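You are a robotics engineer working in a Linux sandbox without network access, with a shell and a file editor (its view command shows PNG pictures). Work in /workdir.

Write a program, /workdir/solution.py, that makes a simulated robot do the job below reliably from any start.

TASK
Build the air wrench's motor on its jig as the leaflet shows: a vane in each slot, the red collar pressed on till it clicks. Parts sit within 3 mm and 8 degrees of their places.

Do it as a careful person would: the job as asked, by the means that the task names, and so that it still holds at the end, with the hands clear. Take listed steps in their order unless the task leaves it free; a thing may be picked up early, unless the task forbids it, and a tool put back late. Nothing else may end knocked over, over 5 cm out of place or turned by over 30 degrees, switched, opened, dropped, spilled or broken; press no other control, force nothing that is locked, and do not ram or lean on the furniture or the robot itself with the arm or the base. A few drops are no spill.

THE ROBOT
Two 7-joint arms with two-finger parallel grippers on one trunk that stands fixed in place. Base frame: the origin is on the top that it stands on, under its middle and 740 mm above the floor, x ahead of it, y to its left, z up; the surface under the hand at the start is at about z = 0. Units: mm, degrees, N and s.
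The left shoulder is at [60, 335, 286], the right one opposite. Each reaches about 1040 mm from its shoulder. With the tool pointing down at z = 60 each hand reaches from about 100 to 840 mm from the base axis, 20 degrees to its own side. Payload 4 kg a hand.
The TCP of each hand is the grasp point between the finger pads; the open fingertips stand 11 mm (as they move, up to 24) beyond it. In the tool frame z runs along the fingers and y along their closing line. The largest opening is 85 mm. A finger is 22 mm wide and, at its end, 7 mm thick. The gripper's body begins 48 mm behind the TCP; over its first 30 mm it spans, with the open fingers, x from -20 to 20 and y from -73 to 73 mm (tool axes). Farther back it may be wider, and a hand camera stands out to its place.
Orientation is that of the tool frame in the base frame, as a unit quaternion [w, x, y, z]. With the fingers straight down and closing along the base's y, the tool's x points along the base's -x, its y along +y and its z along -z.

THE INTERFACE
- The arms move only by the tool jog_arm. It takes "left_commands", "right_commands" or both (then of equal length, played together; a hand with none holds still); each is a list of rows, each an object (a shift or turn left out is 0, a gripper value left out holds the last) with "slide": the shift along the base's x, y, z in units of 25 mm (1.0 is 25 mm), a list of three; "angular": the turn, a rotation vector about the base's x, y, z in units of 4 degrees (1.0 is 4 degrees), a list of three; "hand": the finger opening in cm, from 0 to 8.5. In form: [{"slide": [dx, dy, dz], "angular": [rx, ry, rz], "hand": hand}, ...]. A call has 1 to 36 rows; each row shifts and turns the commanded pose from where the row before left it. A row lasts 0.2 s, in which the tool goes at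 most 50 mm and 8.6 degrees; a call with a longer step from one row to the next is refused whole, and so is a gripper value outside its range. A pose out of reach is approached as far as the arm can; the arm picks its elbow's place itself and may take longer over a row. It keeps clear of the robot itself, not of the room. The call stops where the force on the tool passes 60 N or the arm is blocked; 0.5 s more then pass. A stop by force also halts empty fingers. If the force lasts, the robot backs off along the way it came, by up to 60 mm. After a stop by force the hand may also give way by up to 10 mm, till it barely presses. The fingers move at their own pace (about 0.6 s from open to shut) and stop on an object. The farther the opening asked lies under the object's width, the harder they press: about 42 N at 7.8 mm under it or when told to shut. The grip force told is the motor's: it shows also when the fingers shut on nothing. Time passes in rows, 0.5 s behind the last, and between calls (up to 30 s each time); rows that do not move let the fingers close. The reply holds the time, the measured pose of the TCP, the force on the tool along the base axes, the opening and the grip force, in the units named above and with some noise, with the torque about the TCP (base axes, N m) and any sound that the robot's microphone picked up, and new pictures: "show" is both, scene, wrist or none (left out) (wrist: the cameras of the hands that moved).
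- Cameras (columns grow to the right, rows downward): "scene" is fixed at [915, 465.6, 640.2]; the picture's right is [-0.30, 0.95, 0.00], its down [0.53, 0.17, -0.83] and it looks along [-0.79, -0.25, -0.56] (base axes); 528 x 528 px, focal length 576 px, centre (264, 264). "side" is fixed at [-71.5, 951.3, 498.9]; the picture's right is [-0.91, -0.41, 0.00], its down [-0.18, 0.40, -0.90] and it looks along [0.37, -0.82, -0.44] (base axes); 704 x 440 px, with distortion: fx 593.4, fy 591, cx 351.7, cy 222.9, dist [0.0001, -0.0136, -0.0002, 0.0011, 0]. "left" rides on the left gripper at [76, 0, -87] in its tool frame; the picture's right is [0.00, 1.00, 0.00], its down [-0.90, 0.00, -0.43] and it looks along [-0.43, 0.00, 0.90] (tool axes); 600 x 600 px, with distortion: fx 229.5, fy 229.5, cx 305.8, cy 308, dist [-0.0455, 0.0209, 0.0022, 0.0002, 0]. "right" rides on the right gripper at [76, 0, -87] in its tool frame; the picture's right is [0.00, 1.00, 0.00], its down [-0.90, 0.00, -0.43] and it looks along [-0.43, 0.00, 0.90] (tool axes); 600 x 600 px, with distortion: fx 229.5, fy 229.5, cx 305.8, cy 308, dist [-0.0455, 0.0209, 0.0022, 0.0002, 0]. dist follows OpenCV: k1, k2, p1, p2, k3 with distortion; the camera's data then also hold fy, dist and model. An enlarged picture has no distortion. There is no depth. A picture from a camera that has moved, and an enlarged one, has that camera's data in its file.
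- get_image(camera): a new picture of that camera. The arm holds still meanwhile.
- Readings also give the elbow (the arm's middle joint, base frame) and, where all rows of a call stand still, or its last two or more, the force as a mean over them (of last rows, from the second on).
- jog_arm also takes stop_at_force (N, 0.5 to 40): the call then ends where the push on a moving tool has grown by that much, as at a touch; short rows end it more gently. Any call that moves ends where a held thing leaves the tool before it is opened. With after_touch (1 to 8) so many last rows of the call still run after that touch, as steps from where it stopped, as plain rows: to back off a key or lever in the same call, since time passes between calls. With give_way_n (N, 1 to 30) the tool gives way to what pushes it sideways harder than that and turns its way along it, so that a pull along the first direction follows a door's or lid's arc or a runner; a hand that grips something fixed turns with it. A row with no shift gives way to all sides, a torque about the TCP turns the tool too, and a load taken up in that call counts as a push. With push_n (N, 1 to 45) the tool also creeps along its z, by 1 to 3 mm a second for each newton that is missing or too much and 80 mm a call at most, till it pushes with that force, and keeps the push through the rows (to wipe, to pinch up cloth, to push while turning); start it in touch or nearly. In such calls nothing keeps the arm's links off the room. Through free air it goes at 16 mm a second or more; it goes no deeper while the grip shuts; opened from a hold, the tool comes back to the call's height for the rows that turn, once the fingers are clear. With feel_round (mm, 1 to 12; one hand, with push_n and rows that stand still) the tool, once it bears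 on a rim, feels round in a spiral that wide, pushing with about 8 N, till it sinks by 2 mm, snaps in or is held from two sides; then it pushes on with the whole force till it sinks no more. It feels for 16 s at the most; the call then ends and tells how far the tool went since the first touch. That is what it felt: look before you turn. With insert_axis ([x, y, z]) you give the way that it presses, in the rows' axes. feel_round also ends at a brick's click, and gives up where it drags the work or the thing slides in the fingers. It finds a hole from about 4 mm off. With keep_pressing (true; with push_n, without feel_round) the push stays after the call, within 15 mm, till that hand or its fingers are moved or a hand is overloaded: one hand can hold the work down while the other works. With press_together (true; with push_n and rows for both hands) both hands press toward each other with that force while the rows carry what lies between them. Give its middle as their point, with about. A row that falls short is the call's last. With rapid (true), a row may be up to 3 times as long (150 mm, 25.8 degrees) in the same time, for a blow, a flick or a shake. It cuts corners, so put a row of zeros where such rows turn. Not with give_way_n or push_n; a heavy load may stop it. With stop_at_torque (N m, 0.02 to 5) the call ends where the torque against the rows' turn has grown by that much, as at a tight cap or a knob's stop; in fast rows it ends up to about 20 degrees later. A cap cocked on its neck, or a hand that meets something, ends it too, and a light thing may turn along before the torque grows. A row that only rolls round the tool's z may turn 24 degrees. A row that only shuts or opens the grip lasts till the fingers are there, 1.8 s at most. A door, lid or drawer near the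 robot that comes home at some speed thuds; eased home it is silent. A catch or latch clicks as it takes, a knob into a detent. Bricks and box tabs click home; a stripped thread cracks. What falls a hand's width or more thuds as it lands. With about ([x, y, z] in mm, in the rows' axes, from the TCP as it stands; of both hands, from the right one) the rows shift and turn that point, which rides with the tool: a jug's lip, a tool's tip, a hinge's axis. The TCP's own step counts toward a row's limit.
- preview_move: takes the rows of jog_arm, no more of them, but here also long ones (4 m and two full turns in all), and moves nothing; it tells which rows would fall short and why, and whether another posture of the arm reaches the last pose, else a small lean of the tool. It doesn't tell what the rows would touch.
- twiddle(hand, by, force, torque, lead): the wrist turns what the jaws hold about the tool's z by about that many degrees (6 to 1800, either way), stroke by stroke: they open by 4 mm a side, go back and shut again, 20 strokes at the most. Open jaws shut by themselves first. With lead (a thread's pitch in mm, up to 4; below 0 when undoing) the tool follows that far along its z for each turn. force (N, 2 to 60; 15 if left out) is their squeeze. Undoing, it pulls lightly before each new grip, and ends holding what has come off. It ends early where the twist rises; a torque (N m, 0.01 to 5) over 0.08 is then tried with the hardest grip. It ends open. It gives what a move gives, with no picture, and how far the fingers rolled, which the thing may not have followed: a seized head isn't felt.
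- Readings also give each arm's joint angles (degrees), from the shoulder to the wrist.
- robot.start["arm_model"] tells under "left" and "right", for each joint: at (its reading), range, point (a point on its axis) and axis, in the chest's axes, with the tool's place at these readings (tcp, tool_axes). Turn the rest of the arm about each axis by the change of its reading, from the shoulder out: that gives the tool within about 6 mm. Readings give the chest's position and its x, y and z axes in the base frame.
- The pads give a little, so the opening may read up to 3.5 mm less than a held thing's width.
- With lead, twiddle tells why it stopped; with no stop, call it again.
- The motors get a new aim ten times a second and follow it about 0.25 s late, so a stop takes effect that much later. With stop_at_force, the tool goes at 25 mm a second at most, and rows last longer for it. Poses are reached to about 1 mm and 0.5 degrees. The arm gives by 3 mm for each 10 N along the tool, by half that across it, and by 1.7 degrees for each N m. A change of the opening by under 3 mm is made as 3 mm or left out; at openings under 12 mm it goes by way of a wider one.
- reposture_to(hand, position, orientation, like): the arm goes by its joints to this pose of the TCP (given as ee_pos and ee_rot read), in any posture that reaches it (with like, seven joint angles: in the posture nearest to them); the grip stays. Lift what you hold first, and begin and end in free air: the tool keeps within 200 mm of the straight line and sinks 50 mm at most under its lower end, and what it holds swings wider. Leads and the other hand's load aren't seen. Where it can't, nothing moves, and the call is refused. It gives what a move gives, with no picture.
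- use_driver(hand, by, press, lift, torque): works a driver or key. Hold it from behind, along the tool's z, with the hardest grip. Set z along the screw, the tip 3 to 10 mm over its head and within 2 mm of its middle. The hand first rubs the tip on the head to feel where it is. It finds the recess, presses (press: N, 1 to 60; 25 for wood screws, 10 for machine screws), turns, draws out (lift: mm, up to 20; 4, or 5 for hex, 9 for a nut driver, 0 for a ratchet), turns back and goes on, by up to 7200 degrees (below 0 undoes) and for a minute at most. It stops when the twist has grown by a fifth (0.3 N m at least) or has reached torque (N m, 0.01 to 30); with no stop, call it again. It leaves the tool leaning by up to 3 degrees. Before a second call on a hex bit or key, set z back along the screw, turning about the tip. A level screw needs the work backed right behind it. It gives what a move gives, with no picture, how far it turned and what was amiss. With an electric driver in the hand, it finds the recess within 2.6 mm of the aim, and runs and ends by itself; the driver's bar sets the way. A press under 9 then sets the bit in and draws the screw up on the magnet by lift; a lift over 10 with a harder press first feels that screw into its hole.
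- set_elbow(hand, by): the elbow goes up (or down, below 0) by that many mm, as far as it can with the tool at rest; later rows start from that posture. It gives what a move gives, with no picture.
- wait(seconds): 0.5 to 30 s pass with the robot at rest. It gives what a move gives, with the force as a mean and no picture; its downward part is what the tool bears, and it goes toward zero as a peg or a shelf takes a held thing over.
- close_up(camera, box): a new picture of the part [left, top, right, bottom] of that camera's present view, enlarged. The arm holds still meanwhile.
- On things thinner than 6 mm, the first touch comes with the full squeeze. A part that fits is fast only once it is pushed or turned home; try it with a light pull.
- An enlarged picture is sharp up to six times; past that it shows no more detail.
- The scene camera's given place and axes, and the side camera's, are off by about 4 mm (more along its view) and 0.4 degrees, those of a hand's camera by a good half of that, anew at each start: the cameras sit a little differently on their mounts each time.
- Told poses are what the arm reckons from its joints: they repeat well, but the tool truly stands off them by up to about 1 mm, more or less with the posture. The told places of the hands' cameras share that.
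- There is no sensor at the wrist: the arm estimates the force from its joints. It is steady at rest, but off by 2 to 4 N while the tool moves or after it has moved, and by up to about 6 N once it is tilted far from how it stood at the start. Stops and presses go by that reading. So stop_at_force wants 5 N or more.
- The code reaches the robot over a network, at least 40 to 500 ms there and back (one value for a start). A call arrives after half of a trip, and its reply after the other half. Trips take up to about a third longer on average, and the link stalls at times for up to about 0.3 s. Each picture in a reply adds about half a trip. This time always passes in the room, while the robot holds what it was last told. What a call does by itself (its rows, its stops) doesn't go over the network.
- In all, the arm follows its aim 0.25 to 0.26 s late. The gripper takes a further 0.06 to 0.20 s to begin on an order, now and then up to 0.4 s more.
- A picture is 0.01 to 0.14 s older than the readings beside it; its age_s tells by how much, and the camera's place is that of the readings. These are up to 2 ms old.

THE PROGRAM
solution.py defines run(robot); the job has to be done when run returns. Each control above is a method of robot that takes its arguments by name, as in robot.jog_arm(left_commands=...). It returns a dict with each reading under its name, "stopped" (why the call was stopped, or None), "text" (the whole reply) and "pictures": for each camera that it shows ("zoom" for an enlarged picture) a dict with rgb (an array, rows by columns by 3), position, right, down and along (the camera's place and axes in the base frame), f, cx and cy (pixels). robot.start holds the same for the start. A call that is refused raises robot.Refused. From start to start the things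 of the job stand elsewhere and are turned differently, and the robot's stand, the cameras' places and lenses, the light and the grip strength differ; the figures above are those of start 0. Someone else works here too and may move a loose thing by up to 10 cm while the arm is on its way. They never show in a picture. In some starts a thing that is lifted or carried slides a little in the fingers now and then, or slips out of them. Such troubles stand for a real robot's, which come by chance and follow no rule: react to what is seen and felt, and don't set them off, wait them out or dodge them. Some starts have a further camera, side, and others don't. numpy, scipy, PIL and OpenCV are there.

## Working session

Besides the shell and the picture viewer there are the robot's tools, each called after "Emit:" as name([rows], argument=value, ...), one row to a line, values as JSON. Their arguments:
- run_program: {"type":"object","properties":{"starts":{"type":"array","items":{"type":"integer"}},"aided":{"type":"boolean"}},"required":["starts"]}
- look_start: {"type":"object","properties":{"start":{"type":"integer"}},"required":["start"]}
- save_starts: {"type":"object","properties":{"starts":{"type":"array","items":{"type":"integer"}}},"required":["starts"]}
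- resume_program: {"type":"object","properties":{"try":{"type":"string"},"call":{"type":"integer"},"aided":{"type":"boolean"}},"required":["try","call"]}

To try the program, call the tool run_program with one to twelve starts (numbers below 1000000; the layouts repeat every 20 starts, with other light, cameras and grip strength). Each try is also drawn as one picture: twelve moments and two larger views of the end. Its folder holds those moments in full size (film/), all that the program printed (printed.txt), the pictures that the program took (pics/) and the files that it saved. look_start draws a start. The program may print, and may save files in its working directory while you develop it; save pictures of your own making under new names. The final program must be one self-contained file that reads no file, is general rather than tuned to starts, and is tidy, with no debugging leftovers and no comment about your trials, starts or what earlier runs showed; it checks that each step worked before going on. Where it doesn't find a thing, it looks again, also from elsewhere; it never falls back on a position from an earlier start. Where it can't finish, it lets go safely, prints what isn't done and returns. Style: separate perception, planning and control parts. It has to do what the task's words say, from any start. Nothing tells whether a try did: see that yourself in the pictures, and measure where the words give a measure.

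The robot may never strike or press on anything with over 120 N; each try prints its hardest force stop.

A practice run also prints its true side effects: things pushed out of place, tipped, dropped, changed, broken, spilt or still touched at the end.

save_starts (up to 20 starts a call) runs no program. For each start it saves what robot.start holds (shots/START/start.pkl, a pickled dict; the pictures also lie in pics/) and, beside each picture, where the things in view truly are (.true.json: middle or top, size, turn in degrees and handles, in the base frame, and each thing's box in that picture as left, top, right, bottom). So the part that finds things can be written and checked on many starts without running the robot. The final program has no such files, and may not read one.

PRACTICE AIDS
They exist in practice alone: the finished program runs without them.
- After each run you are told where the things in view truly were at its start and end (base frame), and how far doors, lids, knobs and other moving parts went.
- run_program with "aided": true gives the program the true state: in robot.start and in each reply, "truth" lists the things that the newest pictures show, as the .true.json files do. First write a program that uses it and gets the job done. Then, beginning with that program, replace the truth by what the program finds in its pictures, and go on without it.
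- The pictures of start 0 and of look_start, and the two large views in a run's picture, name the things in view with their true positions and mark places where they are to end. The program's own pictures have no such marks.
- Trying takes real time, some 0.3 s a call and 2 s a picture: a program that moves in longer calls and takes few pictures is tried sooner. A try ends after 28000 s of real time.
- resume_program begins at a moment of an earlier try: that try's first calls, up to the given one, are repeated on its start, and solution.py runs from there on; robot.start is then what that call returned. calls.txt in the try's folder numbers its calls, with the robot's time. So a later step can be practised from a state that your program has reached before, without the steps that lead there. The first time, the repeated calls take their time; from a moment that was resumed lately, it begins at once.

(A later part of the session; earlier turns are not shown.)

```bash
cd /workdir && cat src/40_arm.py src/41_scout.py
```

```text
# ======================================================================================
# Control: one arm and its camera
# ======================================================================================

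class Setback(Exception):
    """A step went wrong in a way that another try may mend."""


class Arm:
    MOST_ROWS = 36
    TOUCH = 7.0    # the growth in force that counts as a touch
    AXIAL_GIVE, SIDE_GIVE, OUTWARD_GIVE = 0.3, 0.15, 0.1    # mm for each N

    def __init__(self, robot, side):
        self.robot, self.side = robot, side
        start = robot.start
        second_joint = np.array(start["arm_model"][side]["point"][1])
        self.reach = Reach(start["chest position"] + second_joint @ np.array(start["chest axes"]))
        self._read(start)
        self.aim, self._readings = self.pose, 1    # the commanded pose, from which rows count
        self.load, self.held = None, None          # the part in the fingers, and its pose in the tool frame
        self.load_width = 0.0
        self.parked = self.clicked = False
        self.camera = Camera(self)

    def _read(self, reply):
        w, x, y, z = reply[f"{self.side}_ee_rot"]
        self.pose = shift(*reply[f"{self.side}_ee_pos"])
        self.pose[:3, :3] = Rotation.from_quat([x, y, z, w]).as_matrix()
        self.opening = float(reply[f"{self.side}_gripper_width"])
        self.force = np.array(reply[f"{self.side}_wrist_force"], float)
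        self.joints, self.elbow = reply[f"{self.side}_joint angles"], reply[f"{self.side}_elbow"]

    @property
    def roll(self):
        """The tool's turn against the arm, on the side of 0 on which the last joint stands."""
        by_joint = 180 + self.joints[6] * (1 if self.side == "right" else -1)
        return by_joint + wrapped(self.reach.roll(self.pose) - by_joint)

    def shape(self):
        """The hand with its load, in the tool frame."""
        hand = hand_shape(float(np.clip(round(self.opening), 0, 85)))
        return hand if self.load is None else hand + part_shape(self.load.kind).at(self.held)

    def _rows(self, poses):
        return [{"slide": ((origin(pose) - origin(before)) / 25).tolist(),
                 "angular": (rotation_vector(pose @ inverse(before)) / 4).tolist()}
                for before, pose in zip([self.aim] + poses, poses)]

    def can_follow(self, poses):
        every = -(-len(poses) // (self.MOST_ROWS - 1))
        rows = self._rows(poses[::-every][::-1])
        return "fall short" not in self.robot.preview_move(**{f"{self.side}_commands": rows})["text"]

    def jog(self, poses, opening=None, **options):
        """Takes the tool through the poses, a row for each, till it is stopped. Gives the last reply."""
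        poses = [row for before, pose in zip([self.aim] + poses, poses) for row in straight(before, pose, 45)]
        for first in range(0, len(poses), self.MOST_ROWS):
            chunk = poses[first:first + self.MOST_ROWS]
            rows = self._rows(chunk)
            if opening is not None:
                rows[0]["hand"] = min(opening, 85.0) / 10
            reply = self.robot.jog_arm(**{f"{self.side}_commands": rows}, **options)
            self._read(reply)
            self.clicked |= any(sound in reply["text"] for sound in ("click", "snap"))
            self.aim, self._readings = (self.pose, 1) if reply["stopped"] else (chunk[-1], self._readings)
            if self.load is not None and not self.grips(self.load_width):
                raise Setback("it slipped out of the fingers")
            if reply["stopped"]:
                break
        return reply

    def is_at(self, pose):
        return apart(self.pose, pose) < 2.5 and angle_between(self.pose, pose) < 2.0

    def follow(self, poses, opening=None):
        """Takes the tool through poses in free air."""
        goal = poses[-1]
        stopped = self.jog(poses, opening)["stopped"]
        if not self.is_at(goal):
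            self.aim, self._readings = self.pose, 1
            if not stopped and apart(self.pose, goal) < 25:
                stopped = self.jog(straight(self.aim, goal, 4))["stopped"]
        if stopped or not self.is_at(goal):
            self.aim = self.pose
            raise Setback(f"the {self.side} arm didn't get through: {stopped or 'out of reach'}")
        # The commanded pose isn't told; each reading scatters about it.
        self._readings = min(self._readings + 1, 6)
        self.aim = blend(self.aim, self.pose, 1 / self._readings)

    def glide(self, goal, step=12.0):
        """A straight move through free air that ends slowly, for the arm is exact only when slow."""
        near = blend(goal, self.aim, min(1.0, 3.0 / max(apart(goal, self.aim), 1e-6)))
        self.follow(straight(self.aim, near, step) + straight(near, goal, 1.0))

    def feel_along(self, poses, force=TOUCH):
        """A slow move that ends at a touch. Tells whether it got to the end untouched."""
        return not self.jog(poses, stop_at_force=force)["stopped"] and self.is_at(poses[-1])

    def rise(self, height):
        """Goes straight up, slowly at first, till the hand and its load are above this height."""
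        by = height - self.shape().at(self.aim).bottom
        if by > 0:
            first = raised(self.aim, min(by, 12))
            self.follow(straight(self.aim, first, 4) + (straight(first, raised(self.aim, by), 12) if by > 12 else []))

    def raise_elbow(self):
        """The elbow sinks to one side as the tool turns; this brings it back up."""
        lack = self.reach.elbow_height(self.pose) - self.elbow[2]
        if lack > 20:
            self._read(self.robot.set_elbow(hand=self.side, by=float(lack - 4)))

    def unwind(self):
        """Goes back to the plain posture; the tool strays meanwhile and needs room."""
        x, y, z, w = Rotation.from_matrix(self.aim[:3, :3]).as_quat().tolist()
        try:
            self._read(self.robot.reposture_to(hand=self.side, position=origin(self.aim).tolist(), orientation=[w, x, y, z],
                                               like=[float(angle) for angle in self.reach.joints(self.aim)]))
        except self.robot.Refused:
            return
        self.aim, self._readings = self.pose, 1

    def grip(self, opening):
        self.jog([self.aim], opening)

    def grips(self, width):
        """Whether the fingers stand as far apart as they would on a thing of this width."""
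        return abs(self.opening - width + 0.4) < min(2.5, width / 2)

    def feel_round(self):
        """From a touch, lets the load find its way down in a small spiral."""
        self.jog([self.aim] * 2, push_n=10.0, feel_round=3.0, insert_axis=[0, 0, -1])
        self.aim, self._readings = raised(self.pose, -10 * self.AXIAL_GIVE), 0

    def press(self, force, lowest, home):
        """From a touch, pushes straight down with up to this force. Gives the height that the TCP reached.

        It ends early at a click, at the lowest height, or when the tool stands still at or below home.
        Under load the arm gives upward and outward from its shoulder; the aim makes up for both.
        """
        start, rest, outward = origin(self.pose), self.force, direction(self.reach.azimuth(self.pose))
        heights = [np.inf, np.inf, start[2]]
        for _ in range(30):
            load, bottomed = self.force - rest, heights[-1] < home and heights[-3] - heights[-1] < 0.4
            if self.clicked or bottomed or load[2] > force - 2 or heights[-1] < lowest:
                break
            more = min(force - load[2], 8.0)
            stray = (origin(self.pose) - start - self.SIDE_GIVE * load) * [1, 1, 0]
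            step = -more * (self.OUTWARD_GIVE * outward + [0, 0, self.AXIAL_GIVE]) - 0.5 * stray
            stopped = self.jog(straight(self.aim, shift(*step) @ self.aim, 1.2))["stopped"]
            heights.append(self.pose[2, 3])
            if stopped:
                break
        self.jog(straight(self.aim, shift(*(start + [0, 0, 1] - origin(self.aim))) @ self.aim, 2.5))
        return min(heights)


class Camera:
    """The camera on an arm's hand."""
    SHARPEST = 6.0    # the greatest enlargement that shows more

    def __init__(self, arm):
        self.arm, self.correction = arm, np.eye(4)
        self.jig = None    # the jig's pose as this arm reckons it; the two arms differ a little
        self.latest = self._wide(arm.robot.start)
        self.mount = inverse(arm.pose) @ self.latest.told

    def _wide(self, reply):
        view = View(reply["pictures"][self.arm.side], self.correction)
        view.hide(gripper_shape(round(self.arm.opening)).at(self.arm.pose).outlines)
        return view

    def wide(self):
        self.latest = self._wide(self.arm.robot.get_image(camera=self.arm.side))
        return self.latest

    def close(self, point, size):
        """An enlarged picture that shows about size mm around the point."""
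        pose, lens = self.arm.pose @ self.mount @ self.correction, self.latest
        side = min(lens.rgb.shape[:2])
        depth = max((point - origin(pose)) @ pose[:3, 2], 20.0)
        span = int(np.clip(size * lens.focal[0] / depth, side / self.SHARPEST, side))
        left, top = np.clip(lens.project(point, pose) - span / 2, 0, side - span).astype(int).tolist()
        reply = self.arm.robot.close_up(camera=self.arm.side, box=[left, top, left + span, top + span])
        return View(reply["pictures"]["zoom"], self.correction, lens.mat)


class Crew:
    """The two arms at the bench: one works while the other is parked."""

    def __init__(self, robot):
        self.arms = {side: Arm(robot, side) for side in ("left", "right")}
        self.reaches = {side: arm.reach for side, arm in self.arms.items()}
        self.bench = Bench([reach.shoulder for reach in self.reaches.values()])
        self.busy = None

    def holder(self):
        return next((arm for arm in self.arms.values() if arm.load is not None), None)

    def obstacles(self, arm, load=None):
        others = [other.shape().at(other.pose) for other in self.arms.values() if other is not arm]
        return self.bench.things(without=load or arm.load) + others

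    def _route(self, arm, goal):
        return route(arm.reach, arm.aim, arm.roll, goal, arm.shape(), self.obstacles(arm), arm.load is not None)

    def travel(self, arm, goal, opening=None):
        """Takes the tool to the goal, above all that stands on the bench."""
        way = self._route(arm, goal)
        if way is not None and (abs(arm.joints[2]) > 75 or not arm.can_follow(way[0] + way[1])):
            self._unwind(arm)
            way = self._route(arm, goal)
            way = way if way is not None and arm.can_follow(way[0] + way[1]) else None
        if way is None:
            raise Setback(f"the {arm.side} arm has no way there")
        arm.follow(way[0], opening)
        arm.raise_elbow()
        if way[1]:
            arm.follow(way[1])

    def could_carry(self, arm, part, plan):
        """Whether the arm, from just above the part, can follow the whole plan."""
        pick, goal = plan.grasp.tool, raised(plan.place, 20)
        body = hand_shape(plan.grasp.width) + part_shape(part.kind).at(plan.grasp.held)
        way = route(arm.reach, pick, arm.roll, goal, body, self.obstacles(arm, part), False)
        return way is not None and arm.can_follow([pick] + way[0] + way[1])

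    def _unwind(self, arm):
        """Sorts the arm's joints out, high up and where its upper arm stands nearly upright."""
        azimuth = arm.reach.azimuth(arm.aim)
        for swing in (0, 25, -25, 50, -50):
            spot = arm.reach.shoulder + 340 * direction(azimuth + swing)
            tool = pointing_down([*spot[:2], 290], azimuth + swing + np.clip(arm.roll, 45, 315))
            if arm.shape().at(tool).gaps(self.obstacles(arm), far=60).min() < 60:
                continue
            way = self._route(arm, tool)
            if way is not None and arm.can_follow(way[0] + way[1]):
                arm.follow(way[0] + way[1])
                arm.raise_elbow()
                arm.unwind()
                return

    def park(self, arm):
        """Swings the arm out to its own side, as far as there is room; by a low way, if there is one."""
        azimuths = np.array([85, 60, 35, 10, -15, -35]) * np.sign(arm.reach.shoulder[1])
        for ceiling, azimuth, (out, height) in product((400, np.inf), azimuths, ((360, 220), (290, 200), (230, 200))):
            spot = arm.reach.shoulder + out * direction(azimuth)
            tool = pointing_down([*spot[:2], height], azimuth + np.clip(arm.roll, 100, 260))
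            way = self._route(arm, tool) if arm.shape().at(tool).gaps(self.obstacles(arm)).min() >= 20 else None
            if way is not None and max(pose[2, 3] for pose in way[0]) < ceiling:
                self.travel(arm, tool)
                if abs(arm.joints[2]) > 12:
                    arm.unwind()
                arm.parked = True
                return
        raise Setback(f"there is no room to park the {arm.side} arm")

    def use(self, side):
        """The arm of this side, with the other one out of its way."""
        for other in self.arms.values():
            if other.side != side and not other.parked:
                self.park(other)
        arm, self.busy = self.arms[side], side
        arm.parked = False
        if arm.camera.jig is not None:
            self.bench.fixtures["jig"] = arm.camera.jig
        return arm


# ======================================================================================
# Control: looking
# ======================================================================================

class Unfinished(Exception):
    """The job can't be taken any further."""


class Scout:
    """Takes the hands' cameras to where they see what the job needs to know."""

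    def __init__(self, crew):
        self.crew, self.bench = crew, crew.bench
        self.inspected = []    # the kinds and places that the present search has looked into
        self.least_fit = 0.0   # how well it wants a fallen part to fit the pictures

    def survey(self):
        """Finds the jig and the leaflet, calibrates both cameras on the jig, and finds all the parts."""
        self._get_bearings()
        for side, sense in (("left", 1), ("right", -1)):
            self._calibrate(self.crew.use(side))
            for y in (110, 330):
                self._scan_from(origin(self.bench.jig @ shift(y=sense * y)), [self._spot_upright], 290, (90, 270))
        self.search(origin(self.bench.jig))

    def search(self, around, fell=False):
        """Looks for all that is missing, first near the given place and then all over the bench.

        If that fails it looks once more, from other places and content with less.
        """
        for self.least_fit, xs, farthest in ((0.4, (-130, 110), 400), (0.22, (-220, 0, 200), 480)):
            self.inspected = []
            if fell:
                self._scan_from(around, [self._spot_fallen])
            grid = [origin(self.bench.jig @ shift(x, y)) for x in xs for y in range(-farthest, farthest + 1, 160)]
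            for place in [around] + sorted(grid, key=lambda place: length((place - around)[:2])):
                self._scan_from(place, [self._spot_upright, self._spot_fallen])
        if self._missing():
            raise Unfinished("can't find the " + ", ".join(getattr(thing, "name", thing) for thing in self._missing()))

    def _missing(self):
        """The fixtures and kinds of parts that aren't found yet; the vanes and the dowel come with their fixtures."""
        fixtures = {name: kind for name, kind in (("rack", VANE), ("stand", DOWEL)) if name not in self.bench.fixtures}
        return [*fixtures] + [part.kind for part in self.bench.parts if part.pose is None and part.kind not in fixtures.values()]

    def _look(self, arm):
        """A wide picture, without the tall things that hide the bench."""
        view = arm.camera.wide()
        view.hide([outline for shape in self.crew.obstacles(arm) for outline in shape.outlines
                   if outline[:, 2].max() > TRAVEL_HEIGHT])
        return view

    def _recognise(self, arm, hunch):
        middle, radius = hunch.shape.ball
        return recognise(arm.camera.close(middle, 2 * radius + 35), hunch, [arm.shape().at(arm.pose)])

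    def _get_bearings(self):
        """Finds the jig and the leaflet. Till then the hands stay high and only draw back."""
        arms, fixtures = list(self.crew.arms.values()), self.bench.fixtures
        views, starts = [arm.camera.latest for arm in arms], [arm.pose for arm in arms]
        for x, aside in ((310, 0), (250, 120), (250, -120)):
            for arm, start in zip(arms, starts):
                arm.follow(straight(arm.aim, pointing_down([x, start[1, 3] + aside, 320], heading(start)), 35))
                views.append(self._look(arm))
            middle = np.mean([origin(start) for start in starts], axis=0)
            for hunch in hunches(Map(views, (x, middle[1]), (330, 500), 3.0), "jig", self.bench.robot):
                if "jig" not in fixtures:
                    pose = self._recognise(min(arms, key=lambda arm: apart(arm.pose, hunch.pose)), hunch)
                    fixtures.update({} if pose is None else {"jig": pose})
            if "jig" in fixtures:
                plan = Map(views, origin(self.bench.jig @ shift(x=100)), (420, 560), 4.0, unseen=0.5)
                score, pose = plan.find(PATTERNS["leaflet"], heading(self.bench.jig) + np.arange(-20, 21, 2))[0]
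                note("leaflet", score, origin(pose @ shift(x=96.5)), heading(pose))
                if score > 0.1:
                    fixtures["leaflet"] = pose
                    return
        raise Unfinished("can't find the jig and the leaflet")

    def _calibrate(self, arm):
        views, jigs = [], []
        centre = origin(self.bench.jig)
        azimuth = bearing_of(centre - arm.reach.shoulder)
        for roll in (60, 140, 220, 300)[::1 if arm.roll < 180 else -1]:
            tool = pointing_down([*centre[:2], 150], azimuth + roll) @ shift(x=-25)
            if not self._go(arm, tool):
                continue
            if not views:
                arm.camera.wide()
            view = arm.camera.close(centre + [0, 0, 20], 150)
            jig, fit = measure_jig(view, self.bench.jig, SMALL_TURNS)
            note("cal", origin(jig), heading(jig), fit)
            if fit > GOOD_FIT:
                views.append(view)
                jigs.append(jig)
        if len(views) < 2:
            raise Unfinished(f"can't calibrate the {arm.side} camera")
        arm.camera.correction, arm.camera.jig = calibrate(views, jigs)
        self.bench.fixtures["jig"] = arm.camera.jig
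        note("CAL", arm.side, origin(arm.camera.correction), rotation_vector(arm.camera.correction), origin(self.bench.jig))

    def _go(self, arm, tool):
        """Travels to a pose that can be done without. Tells whether it got there."""
        try:
            if arm.reach.strain(tool) < np.inf:
                self.crew.travel(arm, tool)
                return True
        except Setback as setback:
            print(setback)
        return False

    def _scan_from(self, place, spotters, height=210, yaws=range(0, 360, 30)):
        """If anything is missing, looks for it from above this place."""
        if not self._missing():
            return
        found = viewpoints(place, height, self.crew.reaches, self.bench.things(), heading(self.bench.jig) + np.array(yaws))
        for _, side, tool in sorted(found, key=lambda each: each[0] + 3 * (each[1] != self.crew.busy))[:3]:
            arm = self.crew.use(side)
            if self._go(arm, tool):
                if arm.opening < 80:
                    arm.grip(85)
                view = self._look(arm)
                for spot in spotters:
                    spot(arm, view)
                return

    def _spot_upright(self, arm, view):
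        plan = Map([view], origin(view.pose), np.full(2, 0.8 * view.pose[2, 3]))
        found = [hunch for thing in set(self._missing()) - {DOWEL, VANE}
                 for hunch in hunches(plan, thing, self.bench.things(), heading(self.bench.jig))]
        note("hunches", [(getattr(h.thing, "name", h.thing)[:5], round(h.score, 2), *origin(h.pose)[:2].round().tolist()) for h in sorted(found, key=lambda hunch: -hunch.score) if h.score > 0.02])
        for hunch in sorted(found, key=lambda hunch: -hunch.score):
            if hunch.score > 0.06 and hunch.thing in self._missing() and hunch.shape.gaps(self.bench.things()).min() > -6:
                pose = self._recognise(arm, hunch)
                if pose is not None:
                    self.bench.enter(hunch.thing, pose)

    def _evidence(self, view, kind):
        hands = [(arm.shape().at(arm.pose), "any") for arm in self.crew.arms.values()]
        return Evidence(view, kind, self.bench.scenery() + hands, cells=300 if view.lens is not None else 150)

    def _spot_fallen(self, arm, view):
        if any(thing in FIXTURE_SHAPES for thing in self._missing()):
            return
        suspects = [(kind, place) for kind in dict.fromkeys(self._missing()) for place in self._evidence(view, kind).suspects()[:3]]
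        note("suspects", [(kind.name[:5], place.round().tolist()) for kind, place in suspects])
        for kind, place in suspects:
            if kind in self._missing() and not any(kind is other and length(place - seen) < 20 for other, seen in self.inspected):
                self.inspected.append((kind, place))
                pose = self._inspect(arm, kind, place)
                if pose is not None:
                    self.bench.enter(kind, pose)

    def _inspect(self, arm, kind, place):
        """The pose of a part that lies at this place, from three sides; None if there is no such part."""
        evidence = []
        for azimuth in heading(arm.aim) + np.array([60, 180, 300, 0, 240, 120]):
            tool = vantage(place, azimuth, arm.reach, self.crew.obstacles(arm), arm.roll) if len(evidence) < 3 else None
            if tool is not None and self._go(arm, tool):
                evidence.append(self._evidence(arm.camera.close(place + [0, 0, 8], 2 * part_shape(kind).ball[1] + 65), kind))
        if len(evidence) < 2:
            return None
        views, solids = [each.view for each in evidence], self.bench.holders() + self.bench.motor()
        pose, fit = find_fallen(evidence, kind, place)
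        standing = None if kind in (DOWEL, VANE) or fit < 0.1 else find_standing(views, kind, kind.middle(pose), solids)
        pose, fit = (settled(kind, pose, views, solids), fit) if standing is None else (standing, 1.0)
        note("inspect", kind.name, place, "->", kind.middle(pose), "axis", pose[:3, 2], "fit", fit, "true", true_offset(kind, pose, np.eye(4)))
        return pose if fit > self.least_fit else None

    def confirm(self, arm, part):
        """From just above an upright part, measures where exactly it is. None if it isn't there."""
        kind = part.kind
        view = arm.camera.close(origin(part.pose @ shift(z=kind.height)), 2 * max(kind.bulk)[0] + 30)
        pose, fit = measure_level(view, kind, part.pose, 6, [arm.shape().at(arm.pose)])
        colours = likeness(view, PATTERNS[kind][:1], pose if tilt_of(pose) < 90 else kind.turned_over(pose))
        note("confirm", origin(pose), heading(pose), "was", origin(part.pose), heading(part.pose), "fit", fit, "colours", colours)
        return pose if fit > GOOD_FIT and colours > 0.02 else None

    def check_hold(self, arm):
        """Measures how the part sits in the fingers now, and gives its pose."""
        kind = arm.load.kind
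        middle, radius = part_shape(kind).at(arm.pose @ arm.held).ball
        view = arm.camera.close(middle, min(2 * radius + 25, 100))
        held, fit = measure_held(view, kind, arm.pose, arm.held, arm.opening, self.bench.motor())
        note("hold", origin(held), "moved", origin(held) - origin(arm.held), rotation_vector(held @ inverse(arm.held)), "fit", fit, "true", true_offset(kind, arm.pose @ held, arm.pose), "tilt", tilt_of(arm.pose @ held))
        if fit < GOOD_FIT:
            raise Setback("can't see how it sits in the fingers")
        arm.held = held
        return arm.pose @ held

    def _view_of_top(self, arm, thing, pose):
        edges = moved(pose, outline_of(thing).points)
        return arm.camera.close(edges.mean(axis=0), np.ptp(edges, axis=0).max() + 28)

    def sight(self, arm, mark):
        """From above the motor, measures the jig, the rotor's shaft or a part that is built in."""
        part = None if mark == "jig" else self.bench.part({"shaft": ROTOR, "plate": BRONZE}.get(mark, mark))
        expected = self.bench.jig if part is None else self.bench.seat(part)
        pose, fit = measure(self._view_of_top(arm, mark, expected), mark, expected, 6 if mark is DOWEL else 3,
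                            any_turns(ROTOR) if mark is ROTOR else SMALL_TURNS,
                            [arm.shape().at(arm.pose), *self.bench.motor(without=part)])
        note("mark", getattr(mark, "name", mark), origin(inverse(expected) @ pose), heading(inverse(expected) @ pose), "fit", fit)
        if fit < GOOD_FIT:
            raise Setback(f"can't see the {getattr(mark, 'name', mark)}")
        return pose

    def _around_motor(self, arm):
        """Takes the camera to one place above the motor after another, beginning with where it is."""
        centre = origin(self.bench.jig)
        if length((origin(arm.pose) - centre)[:2]) < 90:
            yield
        for swing, ahead in ((60, 20), (-60, 20), (0, CAMERA_BEHIND)):
            yaw = bearing_of(centre - arm.reach.shoulder) + np.clip(arm.roll, 160, 200) + swing
            if self._go(arm, pointing_down([*centre[:2], 155], yaw) @ shift(x=-ahead)):
                yield

    def check_seat(self, arm, part, fell):
        """The pose of a part that was let go or fell into the motor, or None if it isn't to be seen there."""
        kind, seat = part.kind, self.bench.seat(part)
        for _ in self._around_motor(arm):
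            if kind is VANE and fell and abs(origin(inverse(seat) @ arm.pose @ arm.camera.mount)[1]) < 25:
                continue    # from in line with it, an empty slot shows the bronze plate and looks full
            view = self._view_of_top(arm, kind, seat)
            pose, fit = measure_built(view, kind, seat, [arm.shape().at(arm.pose), *self.bench.motor(without=part)])
            colours = likeness(view, PATTERNS[kind][:1], pose)
            note("seat", origin(inverse(seat) @ pose), rotation_vector(inverse(seat) @ pose), "fit", fit, "colours", colours)
            if fit > GOOD_FIT and colours > (0.6 if kind is VANE else 0.02):
                return pose
        return None
```

```bash
cd /workdir && cat src/22_edges.py
```

```text
# ======================================================================================
# Perception: exact poses, from edges in enlarged pictures
# ======================================================================================

class Outline:
    """Points on the edges of a thing, with the edges' directions, in the thing's frame."""

    def __init__(self, points, tangents):
        self.points, self.tangents = np.asarray(points, float), np.asarray(tangents, float)

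    def __add__(self, other):
        return Outline(np.vstack([self.points, other.points]), np.vstack([self.tangents, other.tangents]))

    def at(self, pose):
        return Outline(moved(pose, self.points), self.tangents @ pose[:3, :3].T)

    def around(self, angles):
        return joined([self.at(turn(z=angle)) for angle in angles])

    def seen(self, view, pose, screens):
        """The part of the outline that none of the shapes hides from the camera."""
        points = moved(pose, self.points)
        rays = origin(view.pose) - points
        ranges = np.linalg.norm(rays, axis=1, keepdims=True)
        steps = np.minimum(np.r_[1:12:1.5, 12:100:3], ranges - 45)    # short of the camera's own housing
        probes = points[:, None] + (steps / ranges)[..., None] * rays[:, None]
        hidden = (joined(screens).distances(probes.reshape(-1, 3)) < -0.3).reshape(len(points), -1).any(axis=1)
        return self if hidden.mean() > 0.8 else Outline(self.points[~hidden], self.tangents[~hidden])

    def in_picture(self, view, pose):
        """Pixel positions and unit normals."""
        pixels = view.project(moved(pose, self.points))
        along = view.project(moved(pose, self.points + 0.05 * self.tangents)) - pixels
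        along /= np.linalg.norm(along, axis=1, keepdims=True) + 1e-12
        return pixels, np.stack([along[:, 1], -along[:, 0]], axis=1)

    def scale(self, view, pose):
        return view.pixels_per_mm(moved(pose, self.points.mean(axis=0)))


def circle(radius, z, x=0.0, y=0.0, count=60, span=(0, 360)):
    angles = np.radians(span[0] + (np.arange(count) + 0.5) * (span[1] - span[0]) / count)
    cos, sin, zero = np.cos(angles), np.sin(angles), np.zeros(count)
    return Outline(np.stack([x + radius * cos, y + radius * sin, zero + z], axis=1), np.stack([-sin, cos, zero], axis=1))


def line(start, end, count=8):
    start, end = np.array(start, float), np.array(end, float)
    steps = (np.arange(count)[:, None] + 0.5) / count
    return Outline(start + steps * (end - start), np.tile((end - start) / length(end - start), (count, 1)))


def rectangle(half_x, half_y, z, inset=0.5, counts=(10, 4)):
    return (line((inset - half_x, -half_y, z), (half_x - inset, -half_y, z), counts[0])
            + line((half_x, inset - half_y, z), (half_x, half_y - inset, z), counts[1])).around((0, 180))


def bolts(x, y, z, radius):
    return (circle(radius, z, x, y, 12) + circle(radius, z, -x, y, 12)).around((0, 180))


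def rotor_sectors():
    return (line((8, 2.2, ROTOR_SHOULDER), (15, 2.2, ROTOR_SHOULDER), 7)
            + line((8, -2.2, ROTOR_SHOULDER), (15, -2.2, ROTOR_SHOULDER), 7)).around(range(0, 360, 60))


# For each thing: the edges that tell where it is, and those that tell how it is turned.
RINGS = {
    "jig": circle(30.8, JIG_RIM) + circle(35.9, JIG_RIM),
    "rack": rectangle(21.6, 99.9, 4.9, 3, (8, 24)) + bolts(16.3, 94.5, 6.5, 2.45),
    "stand": rectangle(27.5, 61.3, 6.7, 3, (10, 20)) + bolts(22.1, 56.1, 8.3, 2.45),
    "shaft": circle(4.8, ROTOR.height, count=40),
    "disc": circle(28.5, 0, count=90),
    DOWEL: circle(1.55, 92, count=24),
    BRONZE: circle(28.45, 12, count=90) + circle(6.7, 15, count=30),
    ROTOR: circle(4.8, 80, count=30) + circle(15.95, ROTOR_SHOULDER, count=8, span=(11, 49)).around(range(0, 360, 60)),
    CYLINDER: circle(28.6, 47, count=90),
    VANE: rectangle(4.5, 1.5, 43),
    ALLOY: circle(28.45, 12, count=90),
    BEARING: circle(6.7, 8, count=40) + circle(8.85, 8) + circle(11.0, 8) + circle(13.4, 8),
    COLLAR: circle(10.25, 9) + circle(6.9, 9),
}
RINGS["plate"] = RINGS[BRONZE]
KEYS = {
    "jig": circle(3.1, JIG_FLOOR, PIN_OFFSET, count=20) + circle(4.75, JIG_FLOOR, PIN_OFFSET, count=24) + bolts(35, 45, 13.1, 4),
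    "stand": circle(6.85, STAND_TOP - 0.2, y=30.1, count=24),
    BRONZE: circle(3.3, 12, PIN_OFFSET, count=24) + circle(19.8, 15, BORE_OFFSET, count=44),
    ROTOR: rotor_sectors(),
    CYLINDER: circle(2.9, 47, PIN_OFFSET - 0.2, count=24) + circle(20.15, 47, BORE_OFFSET, count=44),
    ALLOY: circle(3.3, 12, PIN_OFFSET, count=24) + circle(14.55, 12, count=44),
}


def outline_of(thing):
    return RINGS[thing] + KEYS[thing] if thing in KEYS else RINGS[thing]


def silhouette(view, kind, pose):
    """The lower edges and the flanks of a round part, as this camera sees them."""
    eye, edges = moved(inverse(pose), origin(view.pose)), []
    for radius, bottom, top in kind.bulk if kind is ROTOR else kind.bulk[:1]:
        facing, half = bearing_of(eye), np.degrees(np.arccos(min(1.0, radius / length(eye[:2]))))
        edges.append(circle(radius, bottom + kind.chamfer, count=30 if radius > 8 else 14,
                            span=(facing - 0.9 * half, facing + 0.9 * half)))
        for side in (facing - half, facing + half) if top - bottom > 20 else ():
            edges.append(line(radius * direction(side) + [0, 0, bottom + 2], radius * direction(side) + [0, 0, top - 2],
                              6 if kind is DOWEL else 14))
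    return joined(edges)


def edge_offsets(view, pixels, normals, window):
    """How far along each normal the clearest edge lies (pixels), and how clear it is (0 to 1)."""
    steps = np.arange(-np.ceil(window) - 1, np.ceil(window) + 1.1, 0.5)
    sideways = np.stack([-normals[:, 1], normals[:, 0]], axis=1)
    spots = pixels[:, None] + steps[:, None] * normals[:, None]
    profile = sum(View.sample(view.tones, spots + k * sideways[:, None]) for k in (-2, -1, 0, 1, 2)) / 5
    slope = np.linalg.norm(np.gradient(profile, 0.5, axis=1), axis=-1)
    peaks = (slope[:, 1:-1] >= slope[:, :-2]) & (slope[:, 1:-1] > slope[:, 2:])
    best = 1 + np.argmax(peaks * slope[:, 1:-1] * np.exp(-0.7 * (steps[1:-1] / window) ** 2), axis=1)
    rows = np.arange(len(best))
    before, peak, after = slope[rows, best - 1], slope[rows, best], slope[rows, best + 1]
    offsets = steps[best] + np.clip(0.25 * (before - after) / (before - 2 * peak + after - 1e-9), -0.5, 0.5)
    return offsets, np.clip((peak - View.sample(view.grain, pixels)) / 0.02, 0, 1) * view.shows(pixels) * peaks.any(axis=1)


def edge_field(view, sigma):
    """At each pixel, how much edge there is nearby and which way it runs, as three products."""
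    gx, gy = (cv2.Sobel(view.tones, cv2.CV_32F, *order) / 8 for order in ((1, 0), (0, 1)))
    strength = np.sqrt((gx * gx + gy * gy).sum(-1))
    gain = (np.clip((strength - view.grain) / 0.04, 0, 1) / (strength + 1e-6) ** 2)[..., None]
    products = gain * np.stack([(gx * gx).sum(-1), 2 * (gx * gy).sum(-1), (gy * gy).sum(-1)], axis=-1)
    return cv2.GaussianBlur(products.astype(np.float32), (0, 0), sigma) * max(1.0, sigma / 1.5)


def search_edges(view, outline, pose, reach, turns=(0,), step=0.5):
    """The pose within reach of the given one, in its own plane, where the outline fits best."""
    xs, ys = (np.arange(-each, each + 1e-6, step) if each else np.zeros(1) for each in np.broadcast_to(reach, 2))
    shifts = np.array([(x, y, 0) for x in xs for y in ys]) @ pose[:3, :3].T
    edges = edge_field(view, max(1.0, 0.6 * step * outline.scale(view, pose)))
    best_score, best = -1.0, pose
    for angle in turns:
        turned = pose @ turn(z=angle)
        nx, ny = outline.in_picture(view, turned)[1].T
        pixels = view.project(moved(turned, outline.points)[None] + shifts[:, None])
        crosswise = np.stack([2 * nx * nx - 1, 2 * nx * ny, 2 * ny * ny - 1], axis=1)
        scores = (np.clip((View.sample(edges, pixels) * crosswise).sum(-1), 0, 1) * view.shows(pixels)).mean(axis=1)
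        if scores.max() > best_score:
            best_score, best = scores.max(), shift(*shifts[scores.argmax()]) @ turned
    return best


FLAT = (5, 5, 0, 0, 0, 10)    # how freely a fit may shift (mm) and turn (degrees) a thing
ROUND = (5, 5, 0, 0, 0, 0)
LOOSE = (5, 5, 3, 0.4, 0.4, 5)    # for a camera that isn't calibrated yet


def fit_edges(view, outline, pose, freedom=FLAT, windows=(1.0, 0.6, 0.4, 0.4)):
    """Fits the outline to the picture. Gives the pose and the share of the outline that is on edges."""
    freedom = np.array(freedom, float)
    free, scale, motion = freedom > 0, outline.scale(view, pose), np.zeros(6)

    def posed(values):
        motion[free] = values
        return pose @ screw(motion)

    values = np.zeros(free.sum())
    for window in windows:
        pixels, normals = outline.in_picture(view, posed(values))
        offsets, weights = edge_offsets(view, pixels, normals, max(2.0, window * scale))
        edges = pixels + offsets[:, None] * normals

        def errors(trial):
            misses = ((view.project(moved(posed(trial), outline.points)) - edges) * normals).sum(1) / scale
            return np.concatenate([weights * misses / 0.12, trial / freedom[free]])

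        values = least_squares(errors, values, loss="soft_l1", max_nfev=12).x
    return posed(values), support(view, outline, posed(values))


def support(view, outline, pose, tolerance=0.35):
    """The share of the outline that lies on edges of the picture."""
    scale = outline.scale(view, pose)
    offsets, weights = edge_offsets(view, *outline.in_picture(view, pose), max(2.0, tolerance * scale))
    return float(np.mean(np.minimum(1, 2 * weights) * (abs(offsets) < max(1.0, tolerance * scale))))


def measure(view, thing, guess, reach, turns, screens=(), freedom=FLAT):
    """Finds the exact pose of a level thing near the guess. Gives the pose and how well it fits (0 to 1).

    The thing may be turned by any of the turns; screens are shapes that may hide some of it.
    """
    def seen(outline, pose):
        own = [part_shape(thing).at(pose)] if thing is ROTOR else []
        return outline.seen(view, pose, [*screens, *own]) if screens or own else outline

    rings, step = seen(RINGS[thing], guess), 0.25 if thing is VANE else max(0.5, reach / 14)
    if thing in ("rack", "stand", VANE):
        pose = search_edges(view, rings, guess, reach, [each for each in turns if abs(each) < 90], step)
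        pose, _ = fit_edges(view, rings, pose, FLAT, (max(step, 0.6), 0.6, 0.4))
    else:
        pose, _ = fit_edges(view, rings, search_edges(view, rings, guess, reach, (0,), step), ROUND)
    if thing not in KEYS:
        return pose, support(view, rings, pose)
    pose = search_edges(view, KEYS[thing], pose, 0, turns)
    rings, key = seen(RINGS[thing], pose), seen(KEYS[thing], pose)
    pose, _ = fit_edges(view, rings + key, pose, freedom, (1.5, 1.0, 0.6, 0.4, 0.4) if freedom is LOOSE else (1.0, 0.6, 0.4, 0.4))
    return pose, min(support(view, rings, pose), support(view, key, pose))


GOOD_FIT = 0.5
SMALL_TURNS = np.arange(-6, 7, 1.5)


def any_turns(kind):
    return SMALL_TURNS if kind is VANE else np.arange(-kind.period / 2, kind.period / 2 + 1, 1.5)


def measure_jig(view, guess, turns, screens=()):
    """The same for the jig, with a camera that isn't calibrated yet and may be well off along its view."""
    eye = origin(view.pose)
    guesses = [shift(*((eye - origin(guess)) * rise / eye[2])) @ guess for rise in (0, 5, -5, 10, -10)]
    return max((measure(view, "jig", each, 12, turns, screens, LOOSE) for each in guesses), key=lambda each: each[1])


def measure_level(view, kind, guess, reach, screens):
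    """The pose of a part that stands near the guess, and how well it fits.

    A wide part that shows its rim but not the features of its top is upside down.
    """
    pose, fit = measure(view, kind, guess, reach, any_turns(kind), screens)
    if fit > GOOD_FIT or kind.period != 360:
        return pose, fit
    rim, rim_fit = measure(view, "disc", raised(guess, kind.height), reach, (0,), screens)
    return pose if fit > 0.4 else rim @ turn(x=180), 0.8 * rim_fit


def measure_held(view, kind, tool, held, opening, screens=()):
    """A part's pose in the tool frame, which may have slid from held, and how well it fits.

    Between the flat pads a part can only shift along them and swing about the closing line. One
    picture tells little about distance, so a shift across the fingers is the last thing believed.
    """
    if kind is VANE:
        return measure_held_vane(view, tool, held)
    pads = tool @ shift(x=held[0, 3] * kind.flat, z=tip_reach(opening) - 3) @ turn(x=90)
    screens = [hand_shape(max(0, round(opening - 2.5))).at(tool), *screens]
    best = None
    swings = np.arange(-15, 16, 1.5)
    for reach, turns in (((0, 0), (0,)), ((0, 12), (0,)), ((0, 12), swings), ((5, 12), swings))[:3 if kind is DOWEL else 4]:
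        pose = tool @ held
        for finely in (False, True):
            outline = outline_of(kind) + silhouette(view, kind, pose)
            outline = outline.seen(view, pose, screens + [part_shape(kind).at(pose)]).at(inverse(pads) @ pose)
            frame = pads if finely or not any(reach) else search_edges(view, outline, pads, reach, turns, 0.7)
            frame, _ = fit_edges(view, outline, frame, (reach[0] / 5, 3, 0.5, 0.3, 3 if kind in KEYS else 0, 4))
            pose, fit = frame @ inverse(pads) @ pose, support(view, outline, frame, 0.25)
        if best is None or fit > best[1] + 0.12:
            best = inverse(tool) @ pose, fit
        if best[1] > 0.85:
            break
    return best


def measure_held_vane(view, tool, held):
    """The same for a vane, which is seen edge on and may lean across the pads as well.

    Its upper end tells how far it has slid, and its lower end which way it points.
    """
    pose, pivot = tool @ held, shift(z=VANE.height - 2)
    near = 4.6 * np.sign(moved(inverse(pose), origin(view.pose))[0])

    def find_end(edge, inward, shifts):
        """The shift after which the vane's colour shows on the inner side of the edge only."""
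        def share(spots):
            return View.sample(view.colours[VANE.colour], view.project(moved(pose, spots[None] + shifts[:, None]))).mean(axis=1)

        score = np.mean([share(edge.points + k * inward) - share(edge.points - k * inward) for k in (0.3, 0.6, 1.0)], axis=0)
        return shifts[np.argmax(score - 0.01 * np.linalg.norm(shifts, axis=1))]

    top = line((-near, -0.4, 42.8), (-near, 0.4, 42.8), 12)
    foot = line((near, -1.0, 0.2), (near, 1.0, 0.2), 16) + joined([line((near, y, 1), (near, y, 13), 10) for y in (-1.5, 1.5)])
    pose = pose @ shift(*find_end(top, np.array([0, 0, -1.6]), np.outer(np.arange(-8, 10, 0.2), [0, 0, 1])))
    for reach in (9.0, 1.5):
        ticks = np.linspace(-reach, reach, 37)
        inward = np.where(foot.points[:, 2:] < 0.5, [0, 0, 2.5], -0.8 * foot.points * [0, 1, 0])
        x, y, _ = np.degrees(find_end(foot, inward, np.array(list(product(ticks, ticks, [0])))) / pivot[2, 3])
        pose = pose @ pivot @ turn(x=y, y=-x) @ inverse(pivot)
    frame, fit = fit_edges(view, (top + foot).at(inverse(pivot)), pose @ pivot, (0, 0.2, 3, 4, 4, 0), (0.5, 0.4))
    return inverse(tool) @ frame @ inverse(pivot), fit


def measure_built(view, kind, seat, screens):
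    """The pose of a part that should be at its seat, and how well it fits.

    A vane may stand out of its slot and the dowel may lean; a big part may stand proud or tilted.
    """
    if kind is VANE:
        return measure(view, kind, seat @ shift(x=3), (4.25, 1.0), SMALL_TURNS, screens)
    if kind.pressed:
        return measure(view, kind, seat, 6 if kind is DOWEL else 2, (0,), screens)
    outline = outline_of(kind).seen(view, seat, screens + [part_shape(kind).at(seat)] * (kind is ROTOR))
    found = []
    for lift in (0, 3, 6, 10, 15):
        pose = search_edges(view, outline, seat @ shift(z=lift), 1.5)
        found.append(fit_edges(view, outline, pose, (1, 1, 3, 2, 2, 3)))
    return max(found, key=lambda each: each[1] - 0.005 * each[0][2, 3])


def calibrate(views, jigs):
    """The correction to a hand camera's told pose, and the jig's pose, from several views of the jig.

    jigs holds the jig's pose as each view on its own shows it.
    """
    outline = outline_of("jig")
    edges = []
    for view, pose in zip(views, jigs):
        pixels, normals = outline.in_picture(view, pose)
        offsets, weights = edge_offsets(view, pixels, normals, 2.5)
        edges.append((pixels + offsets[:, None] * normals, normals, weights))
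    start = upright([*np.mean([origin(jig) for jig in jigs], axis=0)[:2], 0], heading(jigs[0]))

    def unpack(values):
        return screw(values[:6]), start @ screw([values[6], values[7], 0, 0, 0, values[8]])

    def errors(values):
        correction, jig = unpack(values)
        points, strays = moved(jig, outline.points), values[9:].reshape(-1, 6)
        terms = [values[:3] / [3, 3, 6], values[3:6] / 0.3, (strays / [0.3, 0.3, 0.3, 0.04, 0.04, 0.04]).ravel()]
        for view, (pixels, normals, weights), stray in zip(views, edges, strays):
            misses = ((view.project(points, view.told @ correction @ screw(stray)) - pixels) * normals).sum(1)
            terms.append(np.sign(misses) * np.sqrt(2 * np.hypot(1, weights * misses / 0.7) - 2) * 0.5)
        return np.concatenate(terms)

    return unpack(least_squares(errors, np.zeros(9 + 6 * len(views)), max_nfev=25).x)
```

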